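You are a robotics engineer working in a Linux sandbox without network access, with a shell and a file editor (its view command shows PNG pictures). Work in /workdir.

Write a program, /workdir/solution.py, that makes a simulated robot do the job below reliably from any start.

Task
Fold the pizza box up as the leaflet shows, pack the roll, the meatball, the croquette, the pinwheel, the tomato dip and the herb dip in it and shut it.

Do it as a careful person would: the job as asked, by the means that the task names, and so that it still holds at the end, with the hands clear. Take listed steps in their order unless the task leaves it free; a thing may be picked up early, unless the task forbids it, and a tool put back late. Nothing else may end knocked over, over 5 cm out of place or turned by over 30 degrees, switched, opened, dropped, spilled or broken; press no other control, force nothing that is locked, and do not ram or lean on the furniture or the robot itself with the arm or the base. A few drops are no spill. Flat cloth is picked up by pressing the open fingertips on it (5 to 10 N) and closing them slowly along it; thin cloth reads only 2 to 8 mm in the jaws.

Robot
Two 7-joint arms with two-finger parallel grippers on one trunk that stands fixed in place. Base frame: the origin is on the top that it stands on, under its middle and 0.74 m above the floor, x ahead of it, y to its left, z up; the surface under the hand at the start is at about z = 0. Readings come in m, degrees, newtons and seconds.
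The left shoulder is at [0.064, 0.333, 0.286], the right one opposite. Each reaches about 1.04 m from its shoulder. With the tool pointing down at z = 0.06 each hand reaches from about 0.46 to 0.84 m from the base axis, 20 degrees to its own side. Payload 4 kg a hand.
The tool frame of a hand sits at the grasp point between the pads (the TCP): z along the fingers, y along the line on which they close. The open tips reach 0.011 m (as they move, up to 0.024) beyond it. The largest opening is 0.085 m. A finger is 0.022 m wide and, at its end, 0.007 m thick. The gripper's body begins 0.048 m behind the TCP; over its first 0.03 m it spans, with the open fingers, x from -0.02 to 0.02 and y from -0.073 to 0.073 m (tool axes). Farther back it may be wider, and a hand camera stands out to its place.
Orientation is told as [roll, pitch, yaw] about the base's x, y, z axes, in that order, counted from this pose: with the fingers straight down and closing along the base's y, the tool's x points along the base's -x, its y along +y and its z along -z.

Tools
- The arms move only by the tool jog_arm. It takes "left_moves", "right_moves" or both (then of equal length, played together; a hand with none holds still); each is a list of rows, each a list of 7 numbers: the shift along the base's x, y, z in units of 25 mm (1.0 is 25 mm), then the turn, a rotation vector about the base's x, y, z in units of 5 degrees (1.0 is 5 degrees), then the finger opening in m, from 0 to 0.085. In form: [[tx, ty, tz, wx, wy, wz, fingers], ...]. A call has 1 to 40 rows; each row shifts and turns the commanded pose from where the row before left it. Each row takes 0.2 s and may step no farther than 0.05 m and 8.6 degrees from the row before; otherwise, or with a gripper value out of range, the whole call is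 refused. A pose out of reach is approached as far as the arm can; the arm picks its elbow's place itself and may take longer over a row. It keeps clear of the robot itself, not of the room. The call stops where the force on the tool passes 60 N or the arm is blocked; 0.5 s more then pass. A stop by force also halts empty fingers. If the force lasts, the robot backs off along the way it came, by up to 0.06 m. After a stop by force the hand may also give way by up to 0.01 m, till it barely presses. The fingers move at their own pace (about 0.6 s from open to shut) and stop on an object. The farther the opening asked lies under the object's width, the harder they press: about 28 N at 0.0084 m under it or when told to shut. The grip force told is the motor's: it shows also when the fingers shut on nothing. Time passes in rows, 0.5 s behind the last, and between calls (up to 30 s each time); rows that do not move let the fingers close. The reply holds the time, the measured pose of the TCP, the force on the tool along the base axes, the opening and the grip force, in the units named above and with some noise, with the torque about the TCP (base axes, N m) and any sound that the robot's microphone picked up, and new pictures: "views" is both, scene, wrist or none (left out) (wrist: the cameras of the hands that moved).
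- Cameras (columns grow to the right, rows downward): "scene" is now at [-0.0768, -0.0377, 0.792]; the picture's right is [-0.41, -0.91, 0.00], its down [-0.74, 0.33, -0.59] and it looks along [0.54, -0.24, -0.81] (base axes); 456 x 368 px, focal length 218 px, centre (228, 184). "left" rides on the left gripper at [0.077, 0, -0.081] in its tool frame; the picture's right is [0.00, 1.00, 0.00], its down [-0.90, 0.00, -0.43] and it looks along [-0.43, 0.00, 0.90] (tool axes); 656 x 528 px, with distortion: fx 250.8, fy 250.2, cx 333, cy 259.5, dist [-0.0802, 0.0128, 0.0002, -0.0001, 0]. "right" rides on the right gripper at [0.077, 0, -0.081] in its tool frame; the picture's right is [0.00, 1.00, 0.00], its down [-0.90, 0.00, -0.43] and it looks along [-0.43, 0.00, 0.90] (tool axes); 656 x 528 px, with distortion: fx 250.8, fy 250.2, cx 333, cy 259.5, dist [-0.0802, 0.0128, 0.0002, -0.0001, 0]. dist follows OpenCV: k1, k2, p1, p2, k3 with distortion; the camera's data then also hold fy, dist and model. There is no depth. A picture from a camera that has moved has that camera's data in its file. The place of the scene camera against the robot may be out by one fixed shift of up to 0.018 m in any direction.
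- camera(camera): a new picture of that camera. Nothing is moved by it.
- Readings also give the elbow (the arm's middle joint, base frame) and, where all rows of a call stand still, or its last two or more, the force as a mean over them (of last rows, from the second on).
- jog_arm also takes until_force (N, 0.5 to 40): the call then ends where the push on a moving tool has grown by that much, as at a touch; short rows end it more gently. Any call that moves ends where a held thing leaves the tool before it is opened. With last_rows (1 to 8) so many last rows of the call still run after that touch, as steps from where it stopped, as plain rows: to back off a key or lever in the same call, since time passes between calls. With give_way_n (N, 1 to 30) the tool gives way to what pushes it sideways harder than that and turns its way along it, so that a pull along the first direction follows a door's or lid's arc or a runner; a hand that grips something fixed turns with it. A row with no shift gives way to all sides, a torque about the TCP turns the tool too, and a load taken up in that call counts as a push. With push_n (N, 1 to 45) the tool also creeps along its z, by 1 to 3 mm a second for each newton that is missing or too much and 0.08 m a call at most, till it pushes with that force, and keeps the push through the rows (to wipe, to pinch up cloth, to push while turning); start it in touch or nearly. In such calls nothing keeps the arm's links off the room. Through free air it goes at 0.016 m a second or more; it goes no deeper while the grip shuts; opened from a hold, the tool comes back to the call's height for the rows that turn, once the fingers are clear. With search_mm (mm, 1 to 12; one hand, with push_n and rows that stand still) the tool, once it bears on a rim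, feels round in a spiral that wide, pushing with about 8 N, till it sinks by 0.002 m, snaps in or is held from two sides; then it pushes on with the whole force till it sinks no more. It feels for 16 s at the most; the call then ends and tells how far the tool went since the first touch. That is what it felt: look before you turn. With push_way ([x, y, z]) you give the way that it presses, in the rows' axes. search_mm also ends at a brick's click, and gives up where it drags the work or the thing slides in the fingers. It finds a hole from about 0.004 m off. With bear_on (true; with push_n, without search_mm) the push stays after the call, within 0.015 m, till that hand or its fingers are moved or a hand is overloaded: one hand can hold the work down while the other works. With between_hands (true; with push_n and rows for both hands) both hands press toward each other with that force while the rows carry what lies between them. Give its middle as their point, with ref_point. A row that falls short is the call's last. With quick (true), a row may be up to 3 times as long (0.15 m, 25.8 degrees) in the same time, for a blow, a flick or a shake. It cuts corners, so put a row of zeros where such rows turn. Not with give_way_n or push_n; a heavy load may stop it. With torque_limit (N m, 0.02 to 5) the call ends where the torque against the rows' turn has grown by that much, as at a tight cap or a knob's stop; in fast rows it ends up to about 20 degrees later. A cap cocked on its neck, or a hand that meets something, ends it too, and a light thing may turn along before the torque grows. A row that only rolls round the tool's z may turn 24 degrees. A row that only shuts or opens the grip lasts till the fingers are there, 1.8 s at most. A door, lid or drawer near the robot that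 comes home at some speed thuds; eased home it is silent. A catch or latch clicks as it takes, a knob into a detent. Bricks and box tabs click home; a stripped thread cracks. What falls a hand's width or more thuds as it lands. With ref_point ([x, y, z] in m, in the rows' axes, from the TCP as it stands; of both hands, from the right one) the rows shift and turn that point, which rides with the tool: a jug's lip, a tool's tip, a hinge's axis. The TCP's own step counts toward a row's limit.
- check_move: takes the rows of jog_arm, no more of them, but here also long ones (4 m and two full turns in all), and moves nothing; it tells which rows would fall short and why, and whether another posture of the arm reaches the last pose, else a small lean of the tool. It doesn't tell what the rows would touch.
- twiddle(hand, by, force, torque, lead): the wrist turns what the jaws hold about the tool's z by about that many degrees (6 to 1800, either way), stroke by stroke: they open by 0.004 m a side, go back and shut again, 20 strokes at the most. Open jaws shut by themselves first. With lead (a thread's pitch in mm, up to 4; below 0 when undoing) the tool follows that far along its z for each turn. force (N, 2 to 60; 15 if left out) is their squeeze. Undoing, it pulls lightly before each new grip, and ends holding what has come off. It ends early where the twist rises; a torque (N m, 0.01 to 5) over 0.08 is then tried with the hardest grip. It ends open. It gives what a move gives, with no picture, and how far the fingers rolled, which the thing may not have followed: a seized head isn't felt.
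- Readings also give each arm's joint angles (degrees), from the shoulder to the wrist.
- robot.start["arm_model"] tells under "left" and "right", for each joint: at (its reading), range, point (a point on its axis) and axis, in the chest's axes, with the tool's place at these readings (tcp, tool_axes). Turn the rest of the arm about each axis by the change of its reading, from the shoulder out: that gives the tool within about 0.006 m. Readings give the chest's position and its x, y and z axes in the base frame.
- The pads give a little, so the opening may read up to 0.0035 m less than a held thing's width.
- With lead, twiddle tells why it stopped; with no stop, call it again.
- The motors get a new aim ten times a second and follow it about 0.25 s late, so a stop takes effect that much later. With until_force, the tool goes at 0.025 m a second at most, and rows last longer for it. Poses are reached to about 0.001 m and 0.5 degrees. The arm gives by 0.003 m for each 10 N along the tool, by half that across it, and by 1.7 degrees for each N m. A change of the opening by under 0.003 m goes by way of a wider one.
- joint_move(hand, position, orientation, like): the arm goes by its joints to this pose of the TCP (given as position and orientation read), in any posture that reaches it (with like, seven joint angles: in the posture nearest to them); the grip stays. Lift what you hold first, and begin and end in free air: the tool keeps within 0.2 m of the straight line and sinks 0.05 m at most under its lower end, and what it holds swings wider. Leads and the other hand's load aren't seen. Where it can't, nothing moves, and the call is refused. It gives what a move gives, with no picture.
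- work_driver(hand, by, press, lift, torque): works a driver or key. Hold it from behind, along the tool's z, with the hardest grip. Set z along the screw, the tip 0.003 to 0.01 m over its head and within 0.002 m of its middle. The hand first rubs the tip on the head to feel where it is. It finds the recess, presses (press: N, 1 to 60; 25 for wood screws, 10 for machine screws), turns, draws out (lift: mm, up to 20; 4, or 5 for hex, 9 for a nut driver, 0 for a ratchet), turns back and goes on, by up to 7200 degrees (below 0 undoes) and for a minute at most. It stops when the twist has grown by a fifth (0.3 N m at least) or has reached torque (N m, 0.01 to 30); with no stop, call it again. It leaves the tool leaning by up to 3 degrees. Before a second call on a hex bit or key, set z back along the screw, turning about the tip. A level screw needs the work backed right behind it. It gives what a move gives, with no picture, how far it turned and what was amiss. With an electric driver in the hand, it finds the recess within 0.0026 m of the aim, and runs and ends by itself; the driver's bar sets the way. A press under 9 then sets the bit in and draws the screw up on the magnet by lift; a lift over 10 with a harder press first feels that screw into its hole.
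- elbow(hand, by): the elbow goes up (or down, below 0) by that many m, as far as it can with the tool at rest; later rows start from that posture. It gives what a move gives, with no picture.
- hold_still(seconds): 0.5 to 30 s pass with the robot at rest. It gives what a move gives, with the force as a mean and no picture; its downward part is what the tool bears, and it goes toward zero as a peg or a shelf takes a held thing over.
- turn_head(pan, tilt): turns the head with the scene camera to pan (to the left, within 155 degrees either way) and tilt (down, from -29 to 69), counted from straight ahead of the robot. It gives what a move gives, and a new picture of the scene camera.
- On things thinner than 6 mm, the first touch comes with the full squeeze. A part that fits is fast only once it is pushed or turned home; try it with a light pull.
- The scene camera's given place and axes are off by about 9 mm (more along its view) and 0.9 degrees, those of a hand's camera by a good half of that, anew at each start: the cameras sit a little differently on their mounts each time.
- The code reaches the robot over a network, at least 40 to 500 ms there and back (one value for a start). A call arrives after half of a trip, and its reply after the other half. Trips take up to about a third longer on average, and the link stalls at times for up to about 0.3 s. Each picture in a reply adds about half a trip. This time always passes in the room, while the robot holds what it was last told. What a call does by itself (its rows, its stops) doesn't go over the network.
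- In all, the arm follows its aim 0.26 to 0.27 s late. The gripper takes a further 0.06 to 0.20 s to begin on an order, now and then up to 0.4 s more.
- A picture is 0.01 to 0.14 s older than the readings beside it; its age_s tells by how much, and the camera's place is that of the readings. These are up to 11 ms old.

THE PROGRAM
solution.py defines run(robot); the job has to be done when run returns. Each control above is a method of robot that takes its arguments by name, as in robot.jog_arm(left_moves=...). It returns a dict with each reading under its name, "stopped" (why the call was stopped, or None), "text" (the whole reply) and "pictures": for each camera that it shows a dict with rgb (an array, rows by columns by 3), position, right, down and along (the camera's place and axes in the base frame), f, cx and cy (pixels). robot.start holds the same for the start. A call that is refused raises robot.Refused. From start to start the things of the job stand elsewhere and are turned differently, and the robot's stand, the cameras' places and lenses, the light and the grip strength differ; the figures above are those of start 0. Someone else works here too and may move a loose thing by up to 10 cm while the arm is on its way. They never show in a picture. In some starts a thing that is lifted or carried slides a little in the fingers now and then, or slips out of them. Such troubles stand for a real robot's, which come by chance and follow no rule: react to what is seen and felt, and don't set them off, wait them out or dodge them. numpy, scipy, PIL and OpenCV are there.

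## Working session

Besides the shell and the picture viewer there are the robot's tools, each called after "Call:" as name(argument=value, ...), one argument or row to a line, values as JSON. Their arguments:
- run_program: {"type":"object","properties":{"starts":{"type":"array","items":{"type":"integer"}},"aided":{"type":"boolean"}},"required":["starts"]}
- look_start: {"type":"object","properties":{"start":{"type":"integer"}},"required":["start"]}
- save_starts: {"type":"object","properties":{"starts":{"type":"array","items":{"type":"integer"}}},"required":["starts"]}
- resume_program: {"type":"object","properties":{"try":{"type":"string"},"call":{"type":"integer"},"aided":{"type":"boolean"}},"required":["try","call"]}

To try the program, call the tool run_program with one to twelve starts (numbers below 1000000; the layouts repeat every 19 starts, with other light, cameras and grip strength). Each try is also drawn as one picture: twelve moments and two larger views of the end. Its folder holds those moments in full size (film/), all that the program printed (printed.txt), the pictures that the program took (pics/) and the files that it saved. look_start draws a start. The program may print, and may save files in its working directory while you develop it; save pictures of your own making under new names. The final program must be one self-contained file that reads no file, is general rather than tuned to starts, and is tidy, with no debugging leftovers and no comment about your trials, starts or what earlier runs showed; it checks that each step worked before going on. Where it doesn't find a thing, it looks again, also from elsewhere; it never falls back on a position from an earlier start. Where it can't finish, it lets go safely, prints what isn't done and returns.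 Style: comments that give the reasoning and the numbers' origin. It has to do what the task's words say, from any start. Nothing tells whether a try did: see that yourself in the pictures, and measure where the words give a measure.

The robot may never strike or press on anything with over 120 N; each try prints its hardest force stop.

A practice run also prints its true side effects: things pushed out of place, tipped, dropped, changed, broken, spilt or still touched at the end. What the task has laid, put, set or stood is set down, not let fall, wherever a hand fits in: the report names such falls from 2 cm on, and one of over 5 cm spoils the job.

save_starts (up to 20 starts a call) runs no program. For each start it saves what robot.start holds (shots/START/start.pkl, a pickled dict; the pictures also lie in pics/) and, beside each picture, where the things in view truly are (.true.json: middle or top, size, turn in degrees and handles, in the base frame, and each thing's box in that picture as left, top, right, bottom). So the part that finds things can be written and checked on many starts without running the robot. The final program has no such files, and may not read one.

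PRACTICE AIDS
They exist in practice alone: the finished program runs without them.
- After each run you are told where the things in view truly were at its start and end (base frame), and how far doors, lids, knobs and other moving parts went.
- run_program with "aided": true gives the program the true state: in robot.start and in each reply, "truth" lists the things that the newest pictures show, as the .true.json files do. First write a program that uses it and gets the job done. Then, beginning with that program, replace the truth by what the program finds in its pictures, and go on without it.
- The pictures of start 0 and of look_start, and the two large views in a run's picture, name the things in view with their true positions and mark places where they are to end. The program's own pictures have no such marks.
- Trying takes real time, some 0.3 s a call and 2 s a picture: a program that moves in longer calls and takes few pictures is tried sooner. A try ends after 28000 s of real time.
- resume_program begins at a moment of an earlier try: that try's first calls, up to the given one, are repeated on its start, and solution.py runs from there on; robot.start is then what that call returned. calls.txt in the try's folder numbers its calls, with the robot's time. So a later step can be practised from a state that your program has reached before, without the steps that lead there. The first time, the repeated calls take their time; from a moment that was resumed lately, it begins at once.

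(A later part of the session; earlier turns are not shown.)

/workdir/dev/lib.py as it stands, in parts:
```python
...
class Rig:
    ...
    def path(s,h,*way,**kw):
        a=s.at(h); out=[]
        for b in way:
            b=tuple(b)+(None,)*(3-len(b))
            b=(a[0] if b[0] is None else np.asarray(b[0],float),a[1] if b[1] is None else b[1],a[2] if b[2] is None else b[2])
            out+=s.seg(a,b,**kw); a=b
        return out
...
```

View /workdir/runs/092_start316/film.png

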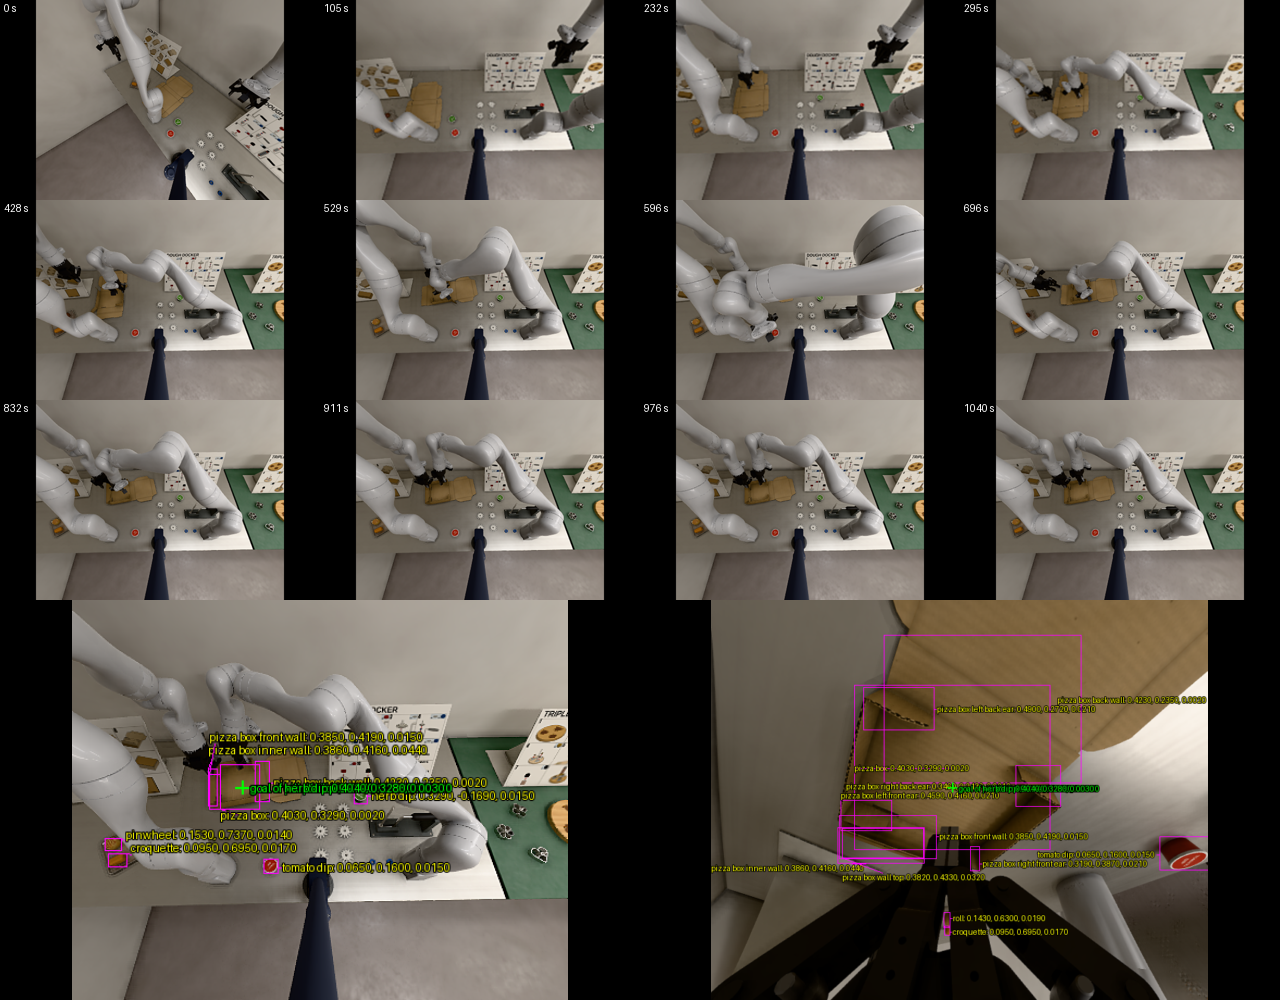

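```bash
cd /workdir && cat mp.py; python mp.py 092_316 328 329 333 334 341 342 350 351 383 384 389 390 2>&1 | tail -3
```

```text
import cv2, numpy as np, glob, os, sys
d='/workdir/runs/%s/pics/'%sys.argv[1].replace('_','_start')
ps=[glob.glob(d+'%03d_*.png'%int(n))[0] for n in sys.argv[2:]]
t=[]
for p in ps:
    a=cv2.resize(cv2.imread(p),(656,528)); cv2.putText(a,os.path.basename(p),(10,25),0,.8,(0,255,255),2); t.append(a)
n=3 if len(t)!=4 else 2
while len(t)%n: t.append(np.zeros_like(t[0]))
cv2.imwrite('/workdir/v1.png',np.vstack([np.hstack(t[i:i+n]) for i in range(0,len(t),n)]))
```

```bash
cd /workdir && grep -n "def hook" -A22 src/g_steps.py; grep -n "def lock_front\|def roll_routes\|def front" -A32 src/g_steps.py | head -120; sed -n 325,400p runs/092_start316/calls.txt | tr '\n' ';'
```

```text
62:def hook(frame, camera, out, z, lean, w):
63-    """Open fingers across the crease, with the end of the outer pad at `out` and `z`.
64-
65-    An open finger curls up when its back is loaded, so only its pad may push.
66-    """
67-    return frame.pose(vec(out, 0, z) - turn(Y, lean) @ X * w / 2, down(camera, lean), w)
68-
69-
70-def hold(u, v, z, lean, toward, camera=0, w=0.0):
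71-    """Fingertips that stand on the card with their lower edge."""
72-    return Pose(vec(u, v, z + 11 * sind(lean)), down(toward + camera, lean, toward), w)
73-
74-
75-def holds(spots, *states):
76-    """Ways to hold the card down at these spots that keep clear of its raised panels in all these states."""
77-    card = np.vstack([BLANK.folded(folds).balls(8) for folds in states])
78-    poses = [hold(u, v, CARD, *way) for u, v in spots
79-             for way in itertools.product((12, 25, 36), range(0, 360, 30), (0, 180))]
80-    return [[pose] for pose, gap in zip(poses, gaps(hand_balls(stack(poses)), card)) if gap > 4]
81-
82-
83-def prising(name, length, angle, places, beyond=()):
84-    """Routes that get under a panel's edge and push it up to that angle; `beyond` adds points (out, z)."""
127:def front_steps():
128-    frame = BLANK.crease("front wall")
129-    helps = [holds([(0, 10), (0, 35), (-40, 25), (40, 25)], WALLS_UP)]
130-    # Pushing the inner wall's edge only curls it. So it is prised up, and a leaning finger reaches under it.
131-    # Points are (out, z, lean, opening) from the front wall's crease; the flat strip ends 85 out.
132-    lift = [(88, 5, 30), (64, 5, 30)] + [(62 * cosd(a) + 1.5 * sind(a), 1.5 + 58 * sind(a), min(30, (90 - a) / 2))
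133-                                         for a in range(10, 91, 10)]
134-    routes = [Route([pusher(frame, camera, 92, 0), pusher(frame, camera, 55, 50)],
135-                    [hook(frame, across, *point, 50) for point in lift], crease=frame.child((21.3, 0)), camera=camera)
136-              for camera in (0, 180) for across in (90, 270)]
137-    raising = Step("raise the front wall", "raise_front", routes, helps,
138-                   {"front wall": 28, "wall top": 20, "inner wall": 2}, 100)
139-
140-    # Shut fingers roll the inner wall over the ears and down inside. Then the jaws take both walls and squeeze them
141-    # together at their feet; squeezed higher up, the inner wall would ride up out of reach of the slots.
142-    roll = [(88, 25), (60, 35), (40, 57), (7, 61), (-10, 59), (-22, 50), (-30, 41), (-37, 31), (-35, 22), (-28, 14),
143-            (-22, 11), (-34, 22), (-30, 66), (-3, 95)]
144-    pinch = [(50, 90, 30, 70), (50, 25, 30, 70), (25, 27, 30, 70), (2, 37, 30, 70), (2, 37, 30, 36), (2, 32, 15, 33),
145-             (2, 27, 5, 30), (2, 20, 0, 24), (2, 12, 0, 24)]
146-    routes = [Route([hook(frame, camera, *point, 0, 0) for point in roll],
147-                    [hook(frame, camera, *point) for point in pinch], crease=frame, camera=camera)
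148-              for camera in (90, 270)]
149-    return [[raising], [Step("roll the front wall over and lock it", "lock_front", routes, helps, FRONT_LOCKED, 100)]]
150-
151-
152-def loosening_steps():
153-    """Once the lid is in the air nothing backs its creases, so they are started while it still lies on the table."""
154-    steps = [Step("start the crease of the " + name, "loosen", prising(name, 32, 66, [-15, 15]),
155-                  [holds([(u * SIDE[hand], 198) for u in (0, 45)], WALLS_UP)], {name: 25}, subject=name)
156-             for hand, name in zip(HANDS, WINGS)]
157-    return steps + [Step("start the crease of the flap", "loosen", prising("flap", 32, 66, [0]),
158-                         [holds([(0, 150), (0, 180)], WALLS_UP)], {"flap": 31}, subject="flap")]
159-
325 642.6 s joint_move;326 642.8 s camera;327 643.1 s camera;328 643.4 s camera;329 646.3 s jog_arm;330 648.2 s jog_arm;331 649.7 s jog_arm;332 651.4 s jog_arm;333 653.1 s jog_arm;334 654.8 s jog_arm;335 656.5 s jog_arm;336 658.2 s jog_arm;337 659.9 s jog_arm;338 661.6 s jog_arm;339 663.4 s jog_arm;340 665.3 s jog_arm;341 667.2 s jog_arm;342 668.7 s jog_arm;343 670.2 s jog_arm;344 671.9 s jog_arm;345 673.6 s jog_arm;346 675.3 s jog_arm;347 677.0 s jog_arm;348 678.7 s jog_arm;349 680.5 s jog_arm;350 682.1 s jog_arm;351 683.9 s jog_arm;352 686.0 s jog_arm;353 687.9 s jog_arm;354 689.2 s jog_arm;355 690.4 s joint_move;356 694.2 s joint_move;357 695.4 s joint_move;358 695.6 s camera;359 695.9 s camera;360 696.1 s camera;361 699.5 s jog_arm;362 707.6 s jog_arm;363 709.7 s jog_arm;364 709.9 s camera;365 710.2 s camera;366 710.4 s camera;367 712.8 s jog_arm;368 714.0 s joint_move;369 716.6 s joint_move;370 717.9 s joint_move;371 718.0 s camera;372 718.3 s camera;373 718.6 s camera;374 721.4 s jog_arm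;375 724.3 s jog_arm;376 727.2 s jog_arm;377 730.3 s jog_arm;378 732.9 s jog_arm;379 735.4 s jog_arm;380 737.7 s jog_arm;381 740.0 s jog_arm;382 742.1 s jog_arm;383 744.4 s jog_arm;384 746.5 s jog_arm;385 749.0 s jog_arm;386 752.5 s jog_arm;387 755.8 s jog_arm;388 758.1 s jog_arm;389 758.3 s camera;390 758.6 s camera;391 758.9 s camera;392 764.4 s jog_arm;393 767.3 s jog_arm;394 770.2 s jog_arm;395 772.7 s jog_arm;396 775.8 s jog_arm;397 778.1 s jog_arm;398 780.2 s jog_arm;399 782.3 s jog_arm;400 784.2 s jog_arm;
```

```bash
cd /workdir && python mp.py 092_316 383 384 389 396 397 415 416 450 451 2>&1 | tail -3
```

```text
(no output)
```

View /workdir/v1.png

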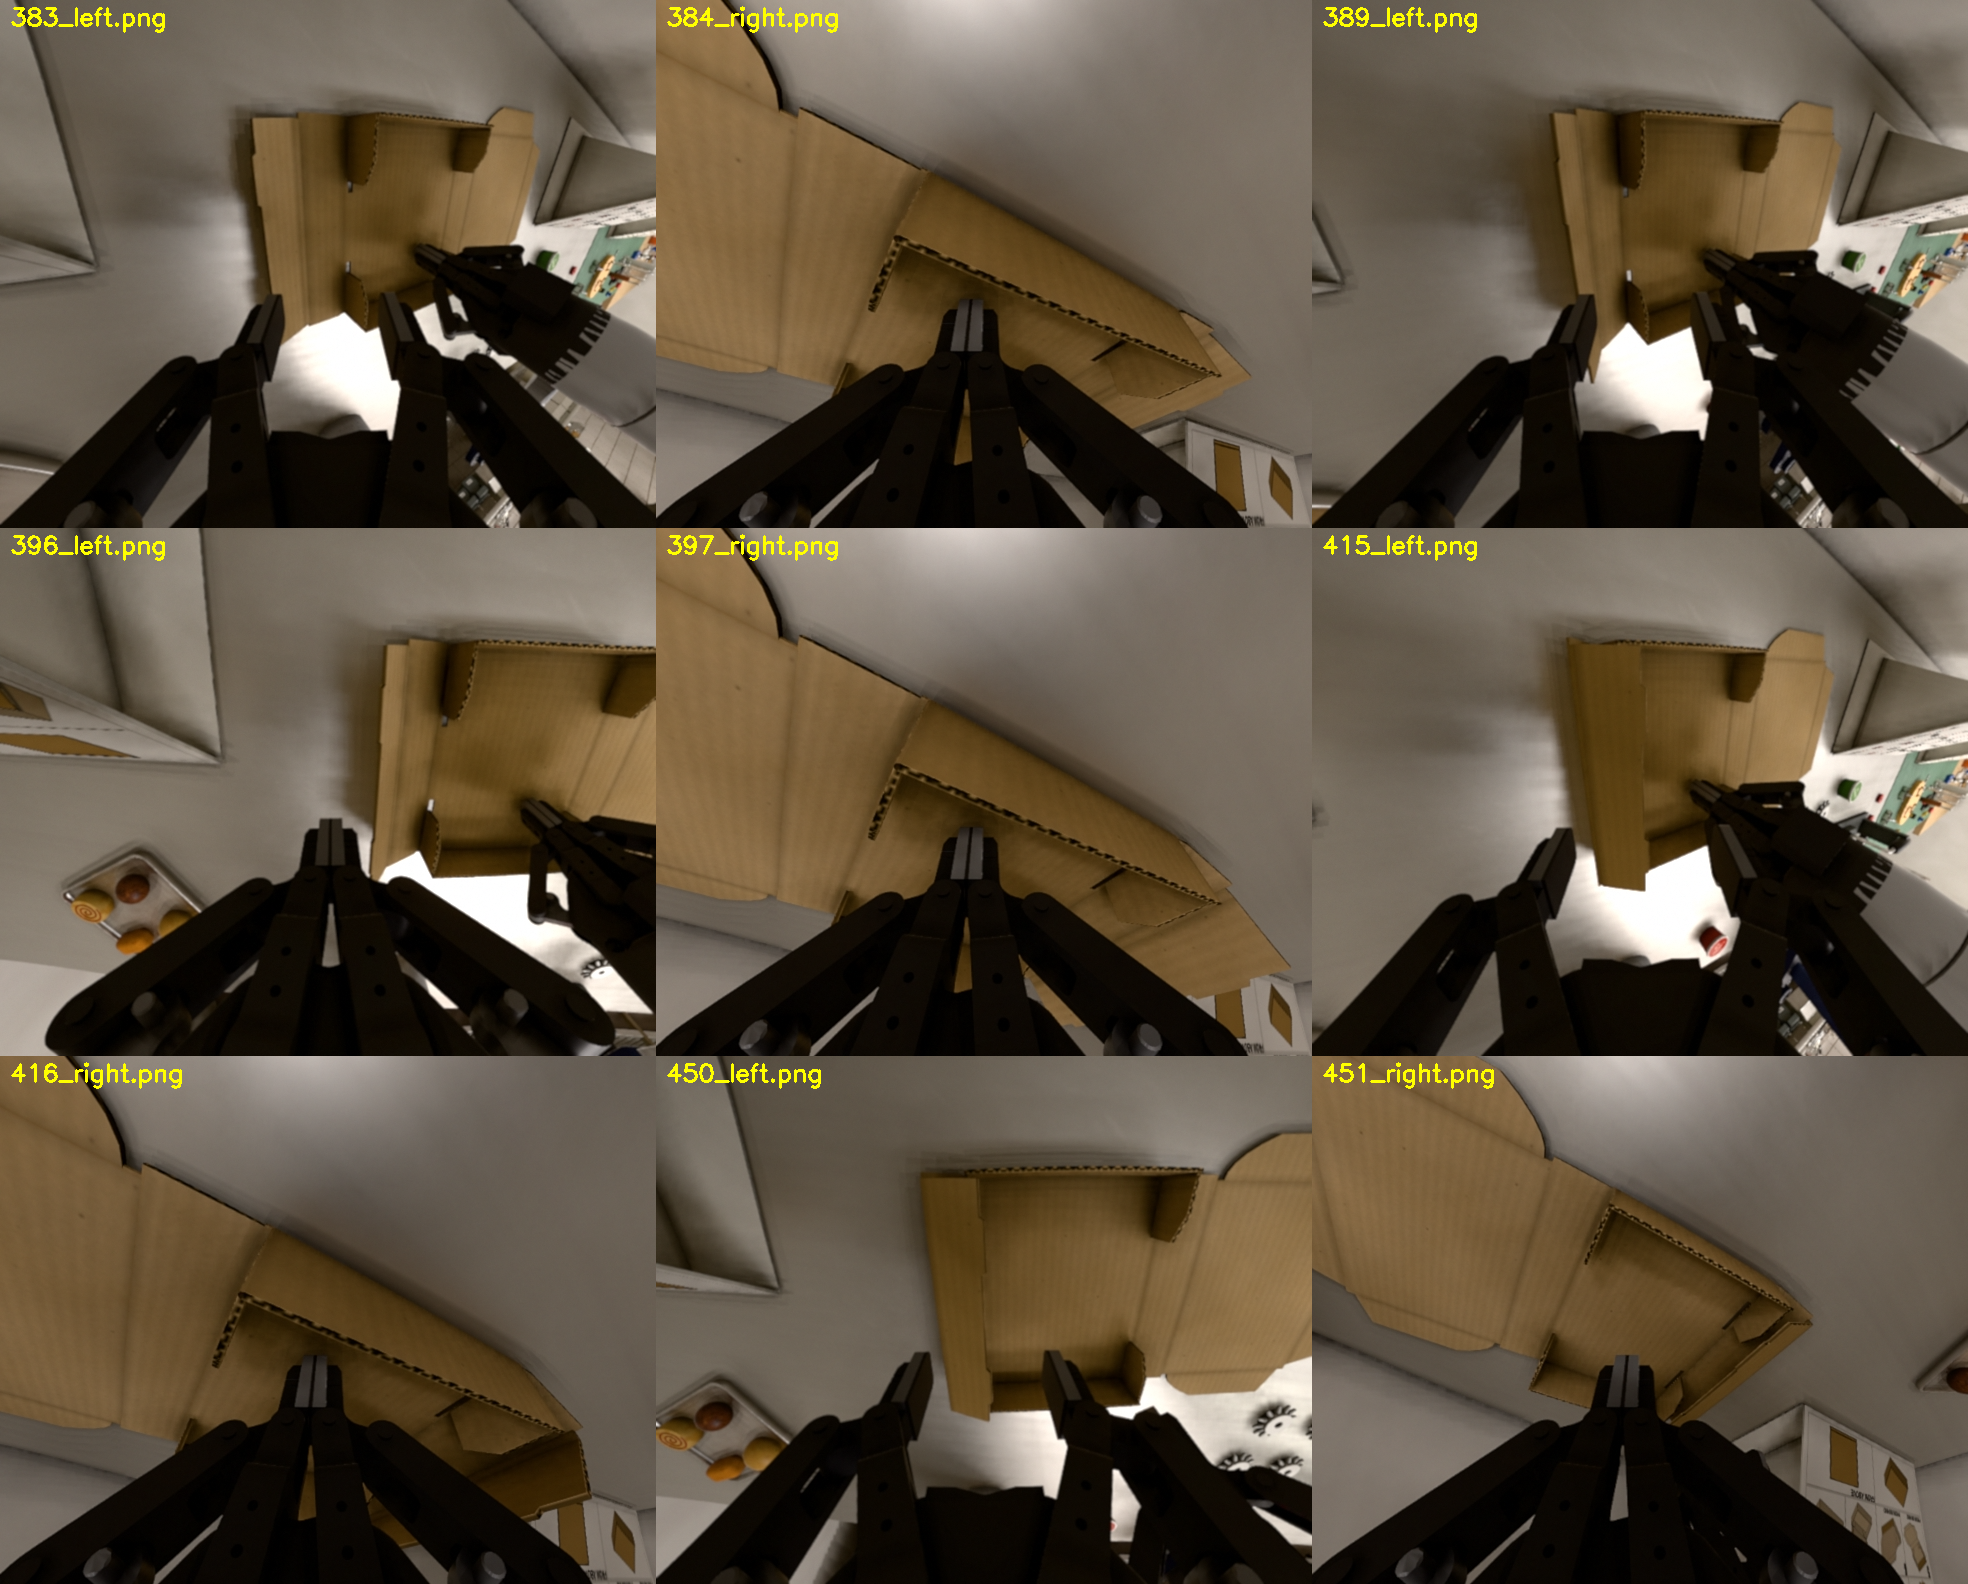

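```bash
cd /workdir && sed -n 392,470p runs/092_start316/calls.txt | tr '\n' ';'; echo; sed -n 1,95p src/j_job.py
```

```text
392 764.4 s jog_arm;393 767.3 s jog_arm;394 770.2 s jog_arm;395 772.7 s jog_arm;396 775.8 s jog_arm;397 778.1 s jog_arm;398 780.2 s jog_arm;399 782.3 s jog_arm;400 784.2 s jog_arm;401 786.1 s jog_arm;402 788.0 s jog_arm;403 790.1 s jog_arm;404 792.1 s jog_arm;405 794.0 s jog_arm;406 795.9 s jog_arm;407 797.8 s jog_arm;408 799.7 s jog_arm;409 801.6 s jog_arm;410 803.5 s jog_arm;411 805.4 s jog_arm;412 807.3 s jog_arm;413 809.4 s jog_arm;414 811.3 s jog_arm;415 814.1 s jog_arm;416 816.9 s jog_arm;417 819.7 s jog_arm;418 822.4 s jog_arm;419 824.6 s jog_arm;420 826.4 s jog_arm;421 828.6 s jog_arm;422 831.0 s jog_arm;423 831.1 s camera;424 831.4 s camera;425 831.7 s camera;426 841.1 s joint_move;427 854.7 s joint_move;428 854.9 s camera;429 855.1 s camera;430 855.4 s camera;431 858.2 s jog_arm;432 860.3 s jog_arm;433 862.2 s jog_arm;434 864.1 s jog_arm;435 865.8 s jog_arm;436 867.1 s jog_arm;437 869.4 s joint_move;438 869.6 s camera;439 869.8 s camera;440 870.2 s camera;441 873.0 s jog_arm;442 875.9 s jog_arm;443 878.8 s jog_arm;444 881.9 s jog_arm;445 884.4 s jog_arm;446 886.9 s jog_arm;447 889.2 s jog_arm;448 891.5 s jog_arm;449 893.6 s jog_arm;450 895.9 s jog_arm;451 898.0 s jog_arm;452 900.5 s jog_arm;453 904.0 s jog_arm;454 905.6 s jog_arm;455 907.3 s jog_arm;456 908.2 s jog_arm;457 910.6 s jog_arm;458 910.7 s camera;459 911.0 s camera;460 911.3 s camera;461 920.2 s joint_move;462 921.6 s joint_move;463 921.8 s camera;464 922.0 s camera;465 922.3 s camera;466 925.1 s jog_arm;467 927.2 s jog_arm;468 929.1 s jog_arm;469 930.8 s jog_arm;470 932.5 s jog_arm;
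# ---------------------------------------------------------------- the job

class Job(Worker):
    def __init__(self, robot):
        super().__init__(robot)
        self.folding, self.closing = folding_steps(), closing_steps()
        self.done = []
        self.tries = 0

    def take_up(self, step):
        """Choose a hand, a route and the other hand's poses for a step."""
        arms, options = self.arms, []
        for _, choice in choices(arms, step, self.box, self.thing_balls()):
            if choice.margin <= 0:
                continue
            other, helps = OTHER[choice.hand], []
            start = postures(choice.hand, self.box.pose(*choice.route.legs[0][0]))[0]
            merit = min(choice.margin, AMPLE) - np.abs(start - arms.joints(choice.hand)).max() / 90
            for phase, margins in enumerate(choice.helps):
                poses = stack(self.placed([poses[0] for poses in step.helps[phase]]))
                # A hand that holds the box already had best stay, and the more upright it is the better it presses.
                stays = self.bears_at(other, poses) & (margins > 6)
                merits = (np.minimum(margins, min(choice.margin, AMPLE)) + 15 * stays - 20 * (1 + poses.R[:, 2, 2])
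                          - np.abs(postures(other, poses)[0] - arms.joints(other)).max(1) / 180 - 99 * (margins <= 0))
                merit += merits.max() - min(choice.margin, AMPLE)
                helps.append(step.helps[phase][np.argmax(merits)])
            options.append((merit, choice.hand, choice.route, helps))
        if not options:
            raise Failed("the arms cannot do this where the box stands")
        return max(options, key=lambda option: option[0])[1:]

    def bears_at(self, hand, poses):
        here = self.arms.measured(hand)
        return ((self.holder == hand) & (norm(poses.tip - here.tip) < 12)
                & (np.abs(poses.R - self.arms.told[hand].R).max((-1, -2)) < .1))

    def begin(self, step, force=42):
        """Have one hand hold the box down and the other hover where it starts to work."""
        hand, route, helps = self.take_up(step)
        other, spot = OTHER[hand], helps[0][0]
        if not self.bears_at(other, self.box.pose(*spot)):
            self.rise(hand)
            self.bear_on(other, spot, force)
        self.approach(hand, self.box.pose(*route.legs[0][0]))
        if self.holder != other:
            # The holding hand had to let this one pass.
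            self.holder = hand
            self.bear_on(other, spot, force)
        self.look()
        return hand, route, helps

    def finish(self, step, hand, doubt=4, **least):
        """Lift the hand and see that the creases rest at these angles at least."""
        self.rise(hand)
        folds = self.look(step.folds, doubt)
        for name, angle in least.items():
            if folds[name] < angle:
                raise Failed("the %s rests at only %.0f degrees" % (name, folds[name]))

    def prise(self, hand, route, length, push, least=45):
        """Lift a flat panel by friction on its 3 mm edge, by that angle at least, so that it stays off the table."""
        arms = self.arms
        for attempt in range(4):
            frame = self.box.child(route.crease.origin, route.crease.yaw)
            arms.move(hand, pusher(frame, route.camera, length + 7, -.7))
            bite, angle = .4 * push, 0
            while angle < 60:
                # The arm is stiffer upward than sideways, so it is told to bite less that way.
                out = (length - bite) * cosd(angle) - .5 * bite * sind(angle)
                z = (length - .4 * bite) * sind(angle) - .7
                arms.trace(hand, [pusher(frame, route.camera, out, z)], rest=3)
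                force = arms.force(hand) @ frame.R
                felt = np.hypot(force[0], force[2]) if angle else force[0]
                if bite > 28 or angle and felt < 2:
                    break
                angle += 7 if angle or felt > .87 * push else 0
                bite += np.clip(.6 * (push * (1 + .04 * attempt) - felt), -3, 4)
                frame = frame.child((0, .4 * force[1]))
            arms.trace(hand, [pusher(frame, route.camera, length + 9, max(z, 2))], pace=8, rest=0)
            if angle >= least or bite > 28:
                return
        raise Failed("the fingers slipped off the card's edge")

    def push_up(self, step, length):
        """Get under the step's panel and push it along its route."""
        hand, route, _ = self.begin(step)
        if self.box.folds[step.subject] < 14:
            # A crease yields at 0.19 N m, and with a friction of 0.55 a push of 15 N gives that with a margin.
            self.prise(hand, route, length, 15)
            self.look({step.subject: 22})
        poses = self.placed(route.legs[0])
        self.arms.trace(hand, poses, pace=7, rest=1)
        return hand, poses

    def fold_side(self, step):
```

```bash
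cd /workdir && grep -n "def creep" -A32 src/*.py | cut -d- -f3- ; grep -n "def begin" -A45 src/i_worker.py; grep -n "def finish" -A22 src/i_worker.py; grep -n "def look" -A32 src/i_worker.py
```

```text
src/b_arms.py:181:    def creep(self, hand, poses):
        """From pose to pose with a pause at each, since creases take a second to yield."""
        for pose in poses:
            self.trace(hand, [pose], rest=5)

    def trace_both(self, routes, pace=5.0, rest=2):
        paths = {hand: [self.told[hand]] for hand in routes}
        for poses in zip(*routes.values()):
            legs = [(path[-1], pose) for path, pose in zip(paths.values(), poses)]
            count = int(max(max(norm(b.tip - a.tip) / pace, norm(turn_between(a.R, b.R)) / 4) for a, b in legs)) + 1
            for path, (a, b) in zip(paths.values(), legs):
                path += [blend(a, b, t) for t in np.arange(1, count + 1) / count]
        self.play({hand: path[1:] + path[-1:] * rest for hand, path in paths.items()})

    def grip(self, hand, w):
        """Set the opening with the TCP at rest; returns the opening reached."""
        self.play({hand: [with_opening(self.told[hand], w)] * 3})
        return self.measured(hand).w

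    def swing(self, hand, pose):
        """A move by the joints, which ends with the elbow straight up."""
        orientation = Rotation.from_matrix(pose.R @ down(180).T).as_euler("xyz", degrees=True)
        try:
            self.reply = self.robot.joint_move(hand=hand, position=(tcp_of(pose) / 1000).tolist(),
                                               orientation=orientation.tolist(),
                                               like=postures(hand, pose)[0].tolist())
        except self.robot.Refused:
            self.trace(hand, [Pose(*fields) for fields in zip(*self.way(hand, [self.told[hand], pose]))], pace=25)
            return
        self.told[hand] = pose
        if self.reply["stopped"]:
            self.told[hand] = with_opening(self.measured(hand), pose.w)
            raise Failed("a move was stopped: %s" % self.reply["stopped"])
10:def lookout(hand, x, y, camera):
11-    return Pose(vec(x, y * SIDE[hand], HIGH), down(camera * SIDE[hand]), 0.0)
12-
13-
14-class Worker:
15-    """The robot with what it knows of the table, and the moves that all steps are made of."""
16-
17-    def __init__(self, robot):
18-        self.robot, self.room = robot, Room()
19-        self.arms = Arms(robot, self.room)
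20-        self.mounts, self.things, self.slots, self.packed = {}, {}, dict(SLOTS), []
21-        self.box = BLANK
22-        self.fixed = {}  # The folds that are locked.
23-        self.hover = HIGH
24-        self.holder = None  # The hand that has to stay where it is.
25-
26-    def view(self, camera):
27-        return View(self.robot.camera(camera=camera)["pictures"][camera], self.mounts[camera],
28-                    np.vstack([BODY] + [self.arms.balls(hand) for hand in HANDS]))
29-
30-    def tour(self, hand, places):
31-        """Views from those of the places that the room allows; the hand ends parked."""
32-        views = []
33-        for pose in [lookout(hand, *place) for place in places]:
34-            if self.arms.ease(hand, [pose])[0] > 0:
35-                self.approach(hand, pose)
36-                views.append(self.view(hand))
37-        self.approach(hand, lookout(hand, *PARKED))
38-        return views
39-
40-    def survey(self):
41-        """Find the blank, correct the cameras by it, find the things and map the table."""
42-        arms, raising = self.arms, {}
--
104:    def look(self, expected=None, doubt=4.0, anywhere=False):
105-        """Fit the box to new pictures; `expected` has the folds that should have changed. Returns all folds."""
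106-        before = self.box
107-        self.box = recognise(before, expected or {}, self.fixed, [self.view(camera) for camera in self.mounts], doubt)
108-        self.things.update({name: self.box.child(*self.slots[name]) for name in self.packed})
109-        moved = norm(self.box.origin - before.origin) + 2 * abs(wrap(self.box.yaw - before.yaw))
110-        if moved > 15 + 3 * doubt and not anywhere:
111-            raise Failed("the box is not where it was")
112-        return self.box.folds
113-
114-    def placed(self, poses):
115-        return [self.box.pose(*pose) for pose in poses]
116-
117-    def thing_balls(self, *but, packed=False):
118-        return np.array([(*frame.origin[:2], 8, KINDS[name].length / 2 + 4) for name, frame in self.things.items()
119-                         if name not in but and (packed or name not in self.packed)]).reshape(-1, 4)
120-
121-    def rise(self, hand):
122-        arms = self.arms
123-        pose = arms.told[hand]._replace(tip=arms.measured(hand).tip)
124-        if self.holder == hand:
125-            # The push is taken off along the way it came, so that the card isn't dragged.
126-            self.holder = None
127-            arms.trace(hand, [pose], pace=4, rest=0)
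128-        pose = arms.told[hand]
129-        height = next((z for z in (self.hover, (self.hover + HOVER) / 2)
130-                       if arms.ease(hand, [raised(pose, z)], arms.balls(OTHER[hand]))[0] > 0), HOVER)
131-        try:
132-            if pose.tip[2] < height - 1:
133-                arms.move(hand, raised(pose, height))
134-        except Blocked:
135-            if arms.told[hand].tip[2] < WALL + 10:
136-                raise
```

```bash
cd /workdir && cat > fw.py <<'E'
import glob,re,sys,cv2,numpy as np,os
tiles=[]
for d in sorted(glob.glob('runs/07[29]_start*')+glob.glob('runs/080_start*')+glob.glob('runs/092_start*')):
    calls=[l.split()[-1] if len(l.split())==4 else l.split()[3] for l in open(d+'/calls.txt')]
    s=''.join({'jog_arm':'j','camera':'c','joint_move':'J'}.get(c,'x') for c in calls)
    ms=list(re.finditer(r'ccc(j{14,16})ccc([jJ]{18,40})ccc',s))
    if not ms: print(d,'none'); continue
    m=ms[0]
    pics=sorted(glob.glob(d+'/pics/*.png'))
    pics=[p for p in pics if not os.path.basename(p).startswith('000')]
    npic=sum(1 for c in calls[:m.end(1)] if c in('camera','turn_head'))
    print(d,m.end(1),len(m.group(1)),m.group(2).count('j'),[os.path.basename(p) for p in pics[npic:npic+2]])
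E
python fw.py
```

```text
runs/072_start100 385 15 27 ['416_left.png', '417_right.png']
runs/072_start101 401 15 24 ['432_left.png', '433_right.png']
runs/072_start102 377 15 25 ['405_left.png', '407_right.png']
runs/072_start103 none
runs/072_start104 386 15 25 ['415_left.png', '416_right.png']
runs/072_start108 none
runs/072_start111 399 15 27 ['425_left.png', '426_right.png']
runs/072_start112 378 15 22 ['407_left.png', '408_right.png']
runs/079_start300 360 15 24 ['388_left.png', '389_right.png']
runs/079_start301 388 15 28 ['416_left.png', '417_right.png']
runs/079_start302 396 15 26 ['425_left.png', '427_right.png']
runs/079_start303 391 15 26 ['418_left.png', '419_right.png']
runs/079_start304 391 15 27 ['419_left.png', '420_right.png']
runs/079_start305 385 15 28 ['414_left.png', '415_right.png']
runs/079_start306 410 15 24 ['440_left.png', '441_right.png']
runs/079_start307 380 15 27 ['408_left.png', '409_right.png']
runs/080_start308 448 15 26 ['475_left.png', '476_right.png']
runs/080_start309 424 15 24 ['451_left.png', '452_right.png']
runs/080_start310 409 15 23 ['437_left.png', '438_right.png']
runs/080_start311 377 15 28 ['405_left.png', '406_right.png']
runs/080_start312 406 15 26 ['436_left.png', '437_right.png']
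runs/080_start313 none
runs/080_start314 404 15 28 ['432_left.png', '433_right.png']
runs/080_start315 368 15 27 ['398_left.png', '399_right.png']
runs/092_start316 388 15 31 ['415_left.png', '416_right.png']
runs/092_start317 364 15 22 ['392_left.png', '393_right.png']
runs/092_start318 364 15 28 ['394_left.png', '395_right.png']
runs/092_start319 365 15 26 ['393_left.png', '394_right.png']
runs/092_start320 405 15 26 ['433_left.png', '434_right.png']
runs/092_start321 396 15 24 ['424_left.png', '425_right.png']
runs/092_start322 375 15 24 ['405_left.png', '406_right.png']
runs/092_start323 398 15 25 ['426_left.png', '427_right.png']
```

```bash
cd /workdir && python - <<'E'
import cv2,numpy as np
L=[('092_start316',415,416),('092_start317',392,393),('092_start318',394,395),('092_start319',393,394),('092_start321',424,425),('080_start314',432,433)]
rows=[]
for d,a,b in L:
    t=[]
    for n,c in((a,'left'),(b,'right')):
        im=cv2.imread(f'runs/{d}/pics/{n}_{c}.png')[20:460,130:620].copy(); cv2.putText(im,d[-3:]+c,(10,25),0,.8,(0,255,255),2); t.append(im)
    rows.append(np.hstack(t))
cv2.imwrite('v1.png',np.vstack([np.hstack(rows[i:i+2]) for i in(0,2,4)]))
E
ls runs | tail -30; grep -n "lock_front\|front wall over" -A60 runs/088_start310/printed.txt 2>/dev/null | head -5; ls runs/088_start310
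```

```text
082_start108
083_start108
084_start108
085_start108
086_start108
087_start108
088_start305
088_start308
088_start309
088_start310
088_start312
088_start313
088_start314
088_start315
089_start300
089_start301
089_start302
089_start303
089_start304
089_start306
090_start310
091_start312
092_start316
092_start317
092_start318
092_start319
092_start320
092_start321
092_start322
092_start323
calls.txt
film
film.png
hist.pkl
log.txt
pics
printed.txt
solution.py
views.pkl
```

View /workdir/v1.png

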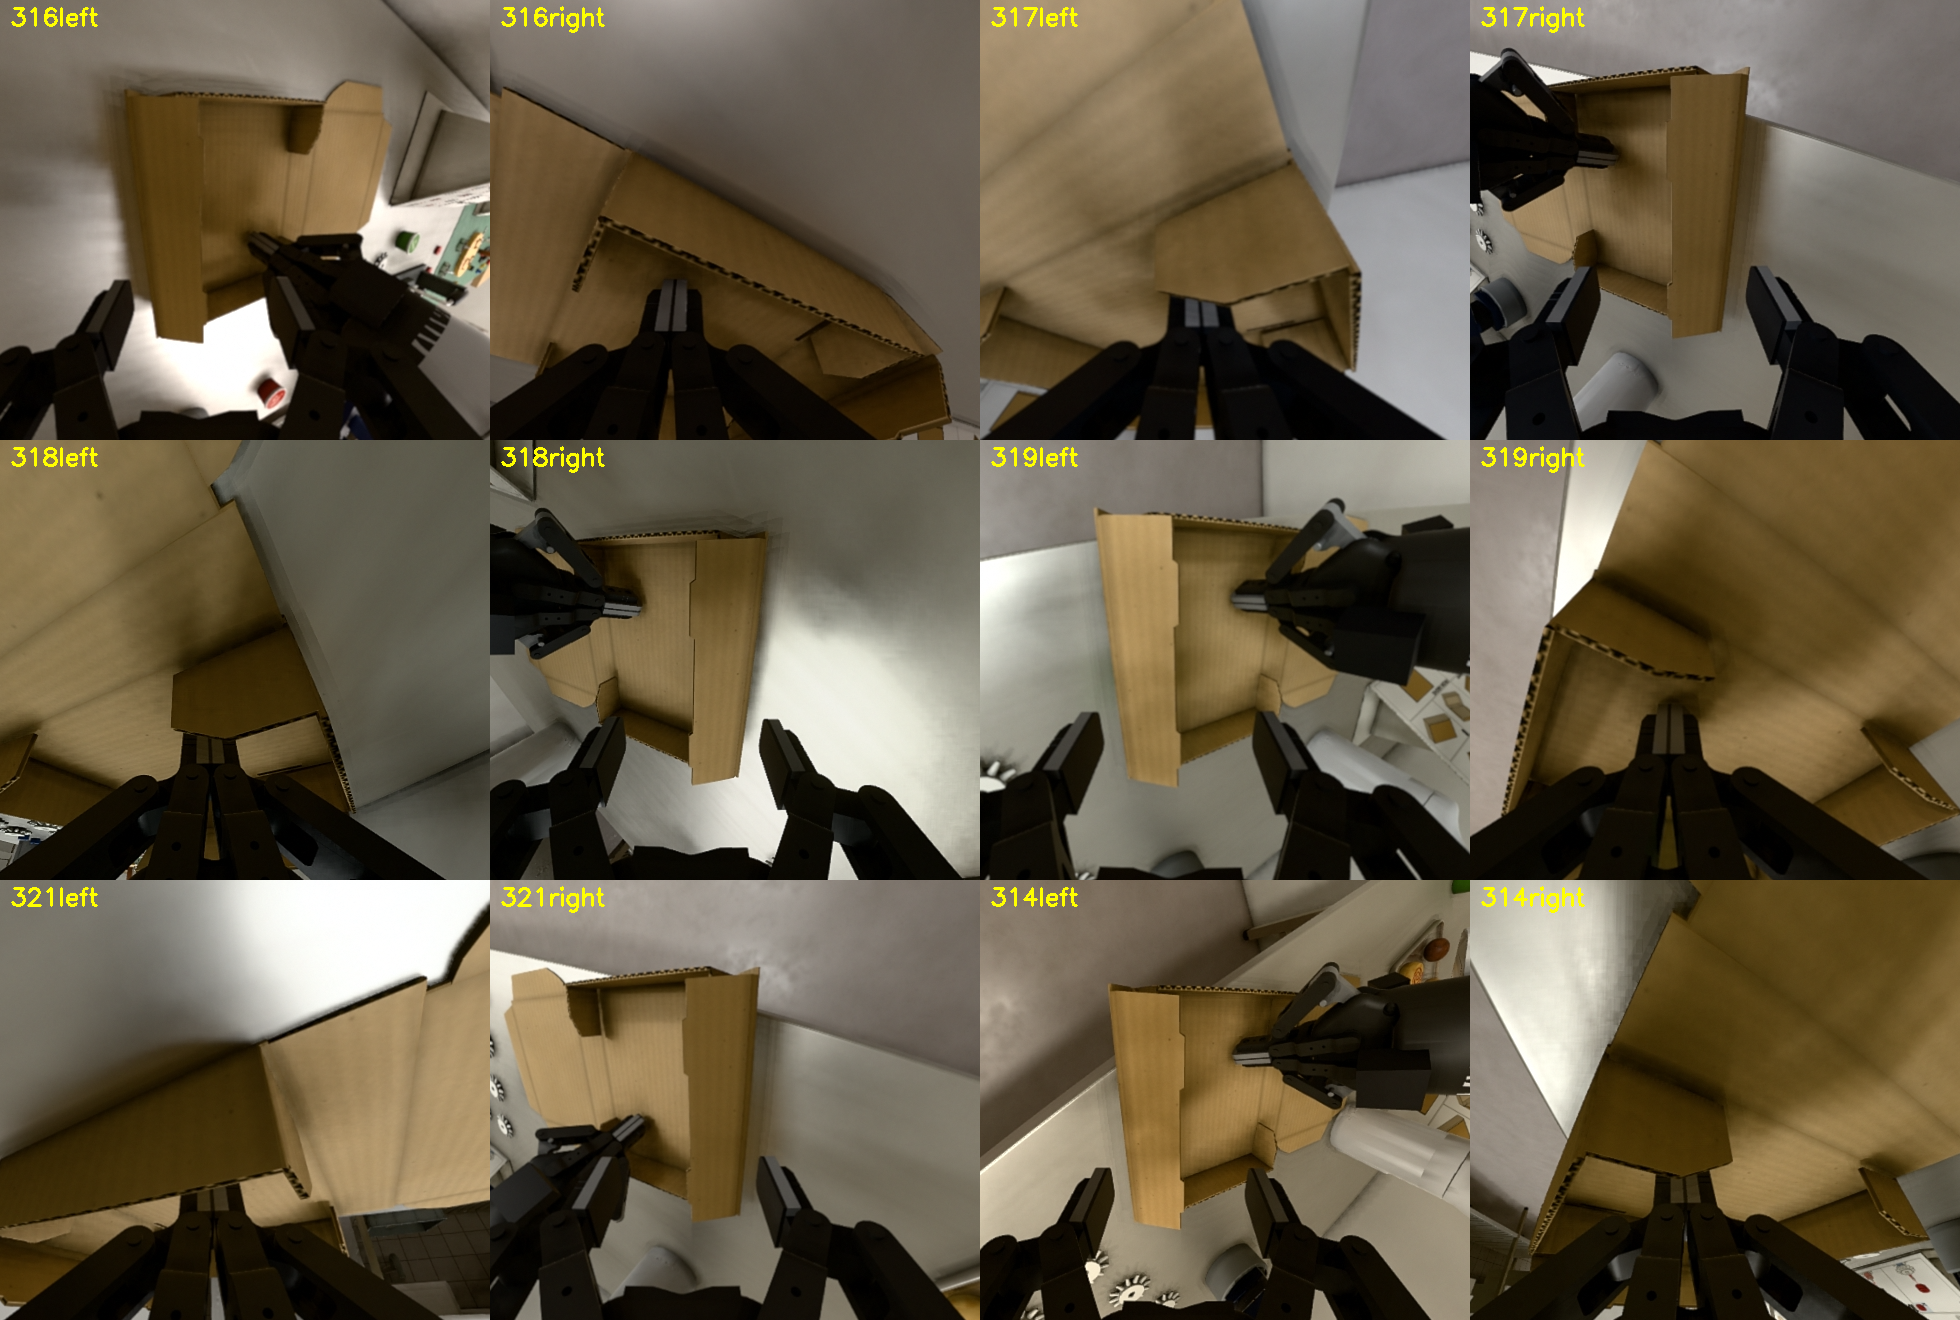

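```bash
cd /workdir && cat mk.sh; cat lg; grep -n "roll the front" runs/088_start3*/log.txt | head; n=$(grep -n "roll the front" runs/088_start314/log.txt | head -1 | cut -d: -f1); sed -n "$n,+62p" runs/088_start314/log.txt | cut -c1-220
```

```text
#!/bin/bash
# mk.sh [stop=TEXT] [detail=f,g] [RUN CALL[:clock:hand:thing]]...
cd /workdir; python3 - "$@" <<'P'
import sys,pickle,glob,zlib
o=dict(x.split('=',1) for x in sys.argv[1:] if '=' in x); a=[x for x in sys.argv[1:] if '=' not in x]; r=None
if a:
    E=[]
    for run,c in zip(a[::2],a[1::2]):
        c=c.split(':'); h=pickle.load(open('runs/'+run.replace('_','_start')+'/hist.pkl','rb')); E.append((h[int(c[0])],h['room'],dict(clock=float(c[1]),load=c[2:]) if c[1:] else {}))
    r=zlib.compress(pickle.dumps(E))
open('solution.py','w').write(''.join(open(f).read() for f in sorted(glob.glob('src/[a-j]*.py')))+f'RESUME={r!r}\nSTOP={o.get("stop")!r}\nDETAIL={o.get("detail","").split(",")!r}\n'+open('dev/harness.py').read())
P
python3 -m py_compile solution.py
#!/bin/bash
# lg RUN [from [to]] : log without quiet lines; lg -s RUNS.. : summary
cd /workdir
if [ "$1" = -s ]; then shift; for r in "$@"; do for d in runs/${r}_*; do echo "## $(basename $d): $(grep -c '^== ' $d/log.txt) marks; $(grep '^== ' $d/log.txt | tail -1)"; grep -E '^(FAILED|EXC|DONE|END)|REFUSED' $d/log.txt | cut -c1-200; done; done; exit; fi
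awk -v a=${2:-0} -v b=${3:-99999} -v all=$4 '{if(match($0,/#[0-9]+/))n=substr($0,RSTART+1,RLENGTH-1)+0; if(n>=a&&n<=b&&(all!=""||substr($0,1,1)!="."))print}' runs/${1/_/_start}/log.txt | sed 's/  */ /g; s/\[ /[/g; s/ \]/]/g' | cut -c1-230
runs/088_start305/log.txt:347:== roll the front wall over and lock it at call 420
runs/088_start308/log.txt:403:== roll the front wall over and lock it at call 499
runs/088_start309/log.txt:339:== roll the front wall over and lock it at call 410
runs/088_start310/log.txt:358:== roll the front wall over and lock it at call 435
runs/088_start312/log.txt:366:== roll the front wall over and lock it at call 444
runs/088_start313/log.txt:348:== roll the front wall over and lock it at call 421
runs/088_start314/log.txt:342:== roll the front wall over and lock it at call 419
runs/088_start315/log.txt:324:== roll the front wall over and lock it at call 391
== roll the front wall over and lock it at call 419
-#420 814s rise r[-42.3  27.5   7. ] w0.0 F[-0.5  0.6  8. ] 
.#421 816s rise r[-41.4  27.3  74.7] w0.0 F[ 0.3 -0.3 -0.6] 
.#422 819s retreat r[-131.3  351.6  219.7] JM[-29   9   1 110   0  62 -59]
.#423 821s approach l[  0.8 198.7  75.3] JM[73 52 -1 65  2 51 -2]
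L#426 (298,-129,168.1) met97/97 err[0.  0.5] 0.1 WT=85 IW=94
.#427 824s bear_on l[ -0.5 197.2   9.3] w0.1 F[-0.1  0.6  0.1] 
.#428 826s press l[ -0.9 198.1   4.5] w0.1 F[ 0.5 -2.5 10.8] 
.#429 828s press l[ -1.  198.2   4.3] w0.1 F[ 2.7 -6.1 22.3] 
.#430 830s press l[ -1.1 198.2   4.4] w0.1 F[ 4.5 -6.6 29.3] 
.#431 831s press l[ -1.  198.2   4.4] w0.1 F[ 0.8 -4.5 34.4] 
.#432 834s approach r[-141.9  182.7   74.9] JM[ -3  25  -1 121   1  36 -11]
L#435 (298,-130,168.1) met96/96 err[0.2 0. ] -0.0
-#436 838s prise H34 r[-142.2  182.8   -0.3] w0.0 F[ 0.3 -0.5  2.8] 
-#437 839s prise H35 r[-134.9  183.2    0.3] w0.0 F[-7.7 -0.8  0. ] 
-#438 841s prise H34 r[-134.8  183.2    0.4] w0.0 F[-13.3   1.    0.1] 
-#439 842s prise H34 r[-133.8  183.1    3.5] w0.0 F[-12.7  -1.2   0.3] 
-#440 844s prise H34 r[-132.2  183.2    6.9] w0.0 F[-14.6   1.4  -2.3] 
-#441 845s prise H35 r[-130.9  183.3   10.1] w0.0 F[-15.2   0.7  -2. ] 
-#442 846s prise H33 r[-129.2  183.2   14.6] w0.0 F[-14.    0.4   0.6] 
-#443 848s prise H34 r[-127.2  183.4   18. ] w0.0 F[-13.5   0.1   2.4] 
-#444 849s prise H34 r[-124.6  183.3   21.2] w0.0 F[-15.9   0.7   6.4] 
-#445 850s prise H34 r[-122.4  183.1   23.7] w0.0 F[-13.7   0.3   6.4] 
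-#446 852s prise H35 r[-119.   183.6   26.3] w0.0 F[-12.3   0.9   7.8] 
.#447 854s prise H34 r[-144.5  184.5   21.5] w0.0 F[ 0.3 -1.1  0.2] 
L#450 (296,-130,168.2) met96/97/97/97 err[-0.6  0.2] -0.1 LW=19(26)
-#451 858s push_up H34 r[-118.9  183.2   18.1] w0.0 F[-3.6 -0.2 -1.7] 
.#452 859s loosen H33 r[-142.1  183.    20.2] w0.0 F[0.2 0.1 0.3] 
.#453 861s rise H35 r[-142.7  181.7   76.3] w0.0 F[ 0.1 -0.5  0.1] 
L#456 (295,-130,168.2) met95/96/95/96 err[-0.2  0.7] -0.2 LW=34(28)
== start the crease of the left wing at call 456
-#457 870s rise l[ -2.3 197.6   4.8] w0.1 F[ 1.3 -0.1  2.5] 
.#458 872s rise l[ -1.7 197.1  75.8] w0.1 F[ 0.3 -0.6 -0.7] 
.#459 875s retreat r[-36.3 392.  220. ] JM[-39  -1   6 120   0  61   0]
.#460 876s approach l[ -1.6 197.1  75.4] w27.0 F[ 0.1  0.3 -0.4] 
.#461 879s approach l[96.3 45.2 75.2] JM[74 39 -1 92  1 49 26]
L#464 (296,-130,168.2) met98/97 err[-0.8  0. ] -0.1
.#465 881s move_box l[96.7 44.3 14.6] w27.0 F[-0.2 -0.5  0.6] 
.#466 883s move_box l[96.2 44.6 14.4] w2.8 F[0.1 0.3 0.4] 
.#467 892s move_box l[ 41.  125.9  14.6] w2.8 F[-0.   0.1  0.3] 
.#468 899s move_box l[-100.2   46.3   14.7] w2.8 F[0.1 0.3 0.6] 
.#469 901s move_box l[-100.2   46.3   15. ] w26.1 F[0.  0.  0.4] 
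.#470 903s rise l[96.8 45.2 75.6] w26.1 F[-0.6 -0.4 -0.3] 
L#473 (279,-207,-18.4) met96/96 err[0.  0.1] -0.2
== moved at call 473
.#474 905s approach l[95.9 44.3 75.1] w0.1 F[-0.3 -0.1 -0.3] 
.#475 914s approach l[-44.8 197.6  75. ] JM[ 62  32  -3 108  19  45  60]
L#478 (280,-207,-18.3) met94/94 err[0.3 0.2] 0.1
.#479 917s bear_on l[-46.  197.9   8.6] w0.1 F[-0.2 -0.1  1.6] 
.#480 919s press l[-45.4 197.    4.3] w0.1 F[-3.2  2.4 19.7] 
.#481 921s press l[-45.3 197.1   4.1] w0.1 F[-4.2  4.5 35.7] 
.#482 922s press l[-45.3 197.1   3.9] w0.1 F[-2.4  1.  38.3] 
.#483 924s press l[-45.3 197.1   3.9] w0.1 F[-2.7  1.4 40.1] 
.#484 931s approach r[142.  212.7  75.3] JM[ 32  40  -1  89  -1  52 129]
L#487 (279,-208,-18.4) met93/93 err[-0.4 -0.5] -0.3
.#488 934s prise H39 r[141.1 213.4  -1.5] w0.0 F[ 0.7 -0.3  0.3] 
-#489 936s prise H41 r[134.4 212.8  -0.4] w0.0 F[ 6.8 -0.4 -0.1] 
-#490 937s prise H40 r[134.3 212.9   0.5] w0.0 F[11.2  1.3 -0.9] 
-#491 939s prise H41 r[134.3 212.9   0.7] w0.0 F[13.5 -0.5 -1. ] 
-#492 940s prise H40 r[133.9 213.    4.2] w0.0 F[15.7  0.6 -1.9] 
-#493 942s prise H39 r[133.3 212.8   7.2] w0.0 F[16.   1.1 -2.9] 
-#494 943s prise H41 r[131.9 213.   11.6] w0.0 F[15.7 -0.6 -1. ] 
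-#495 944s prise H40 r[130.1 213.1  15.3] w0.0 F[14.1 -1.   1.8] 
```

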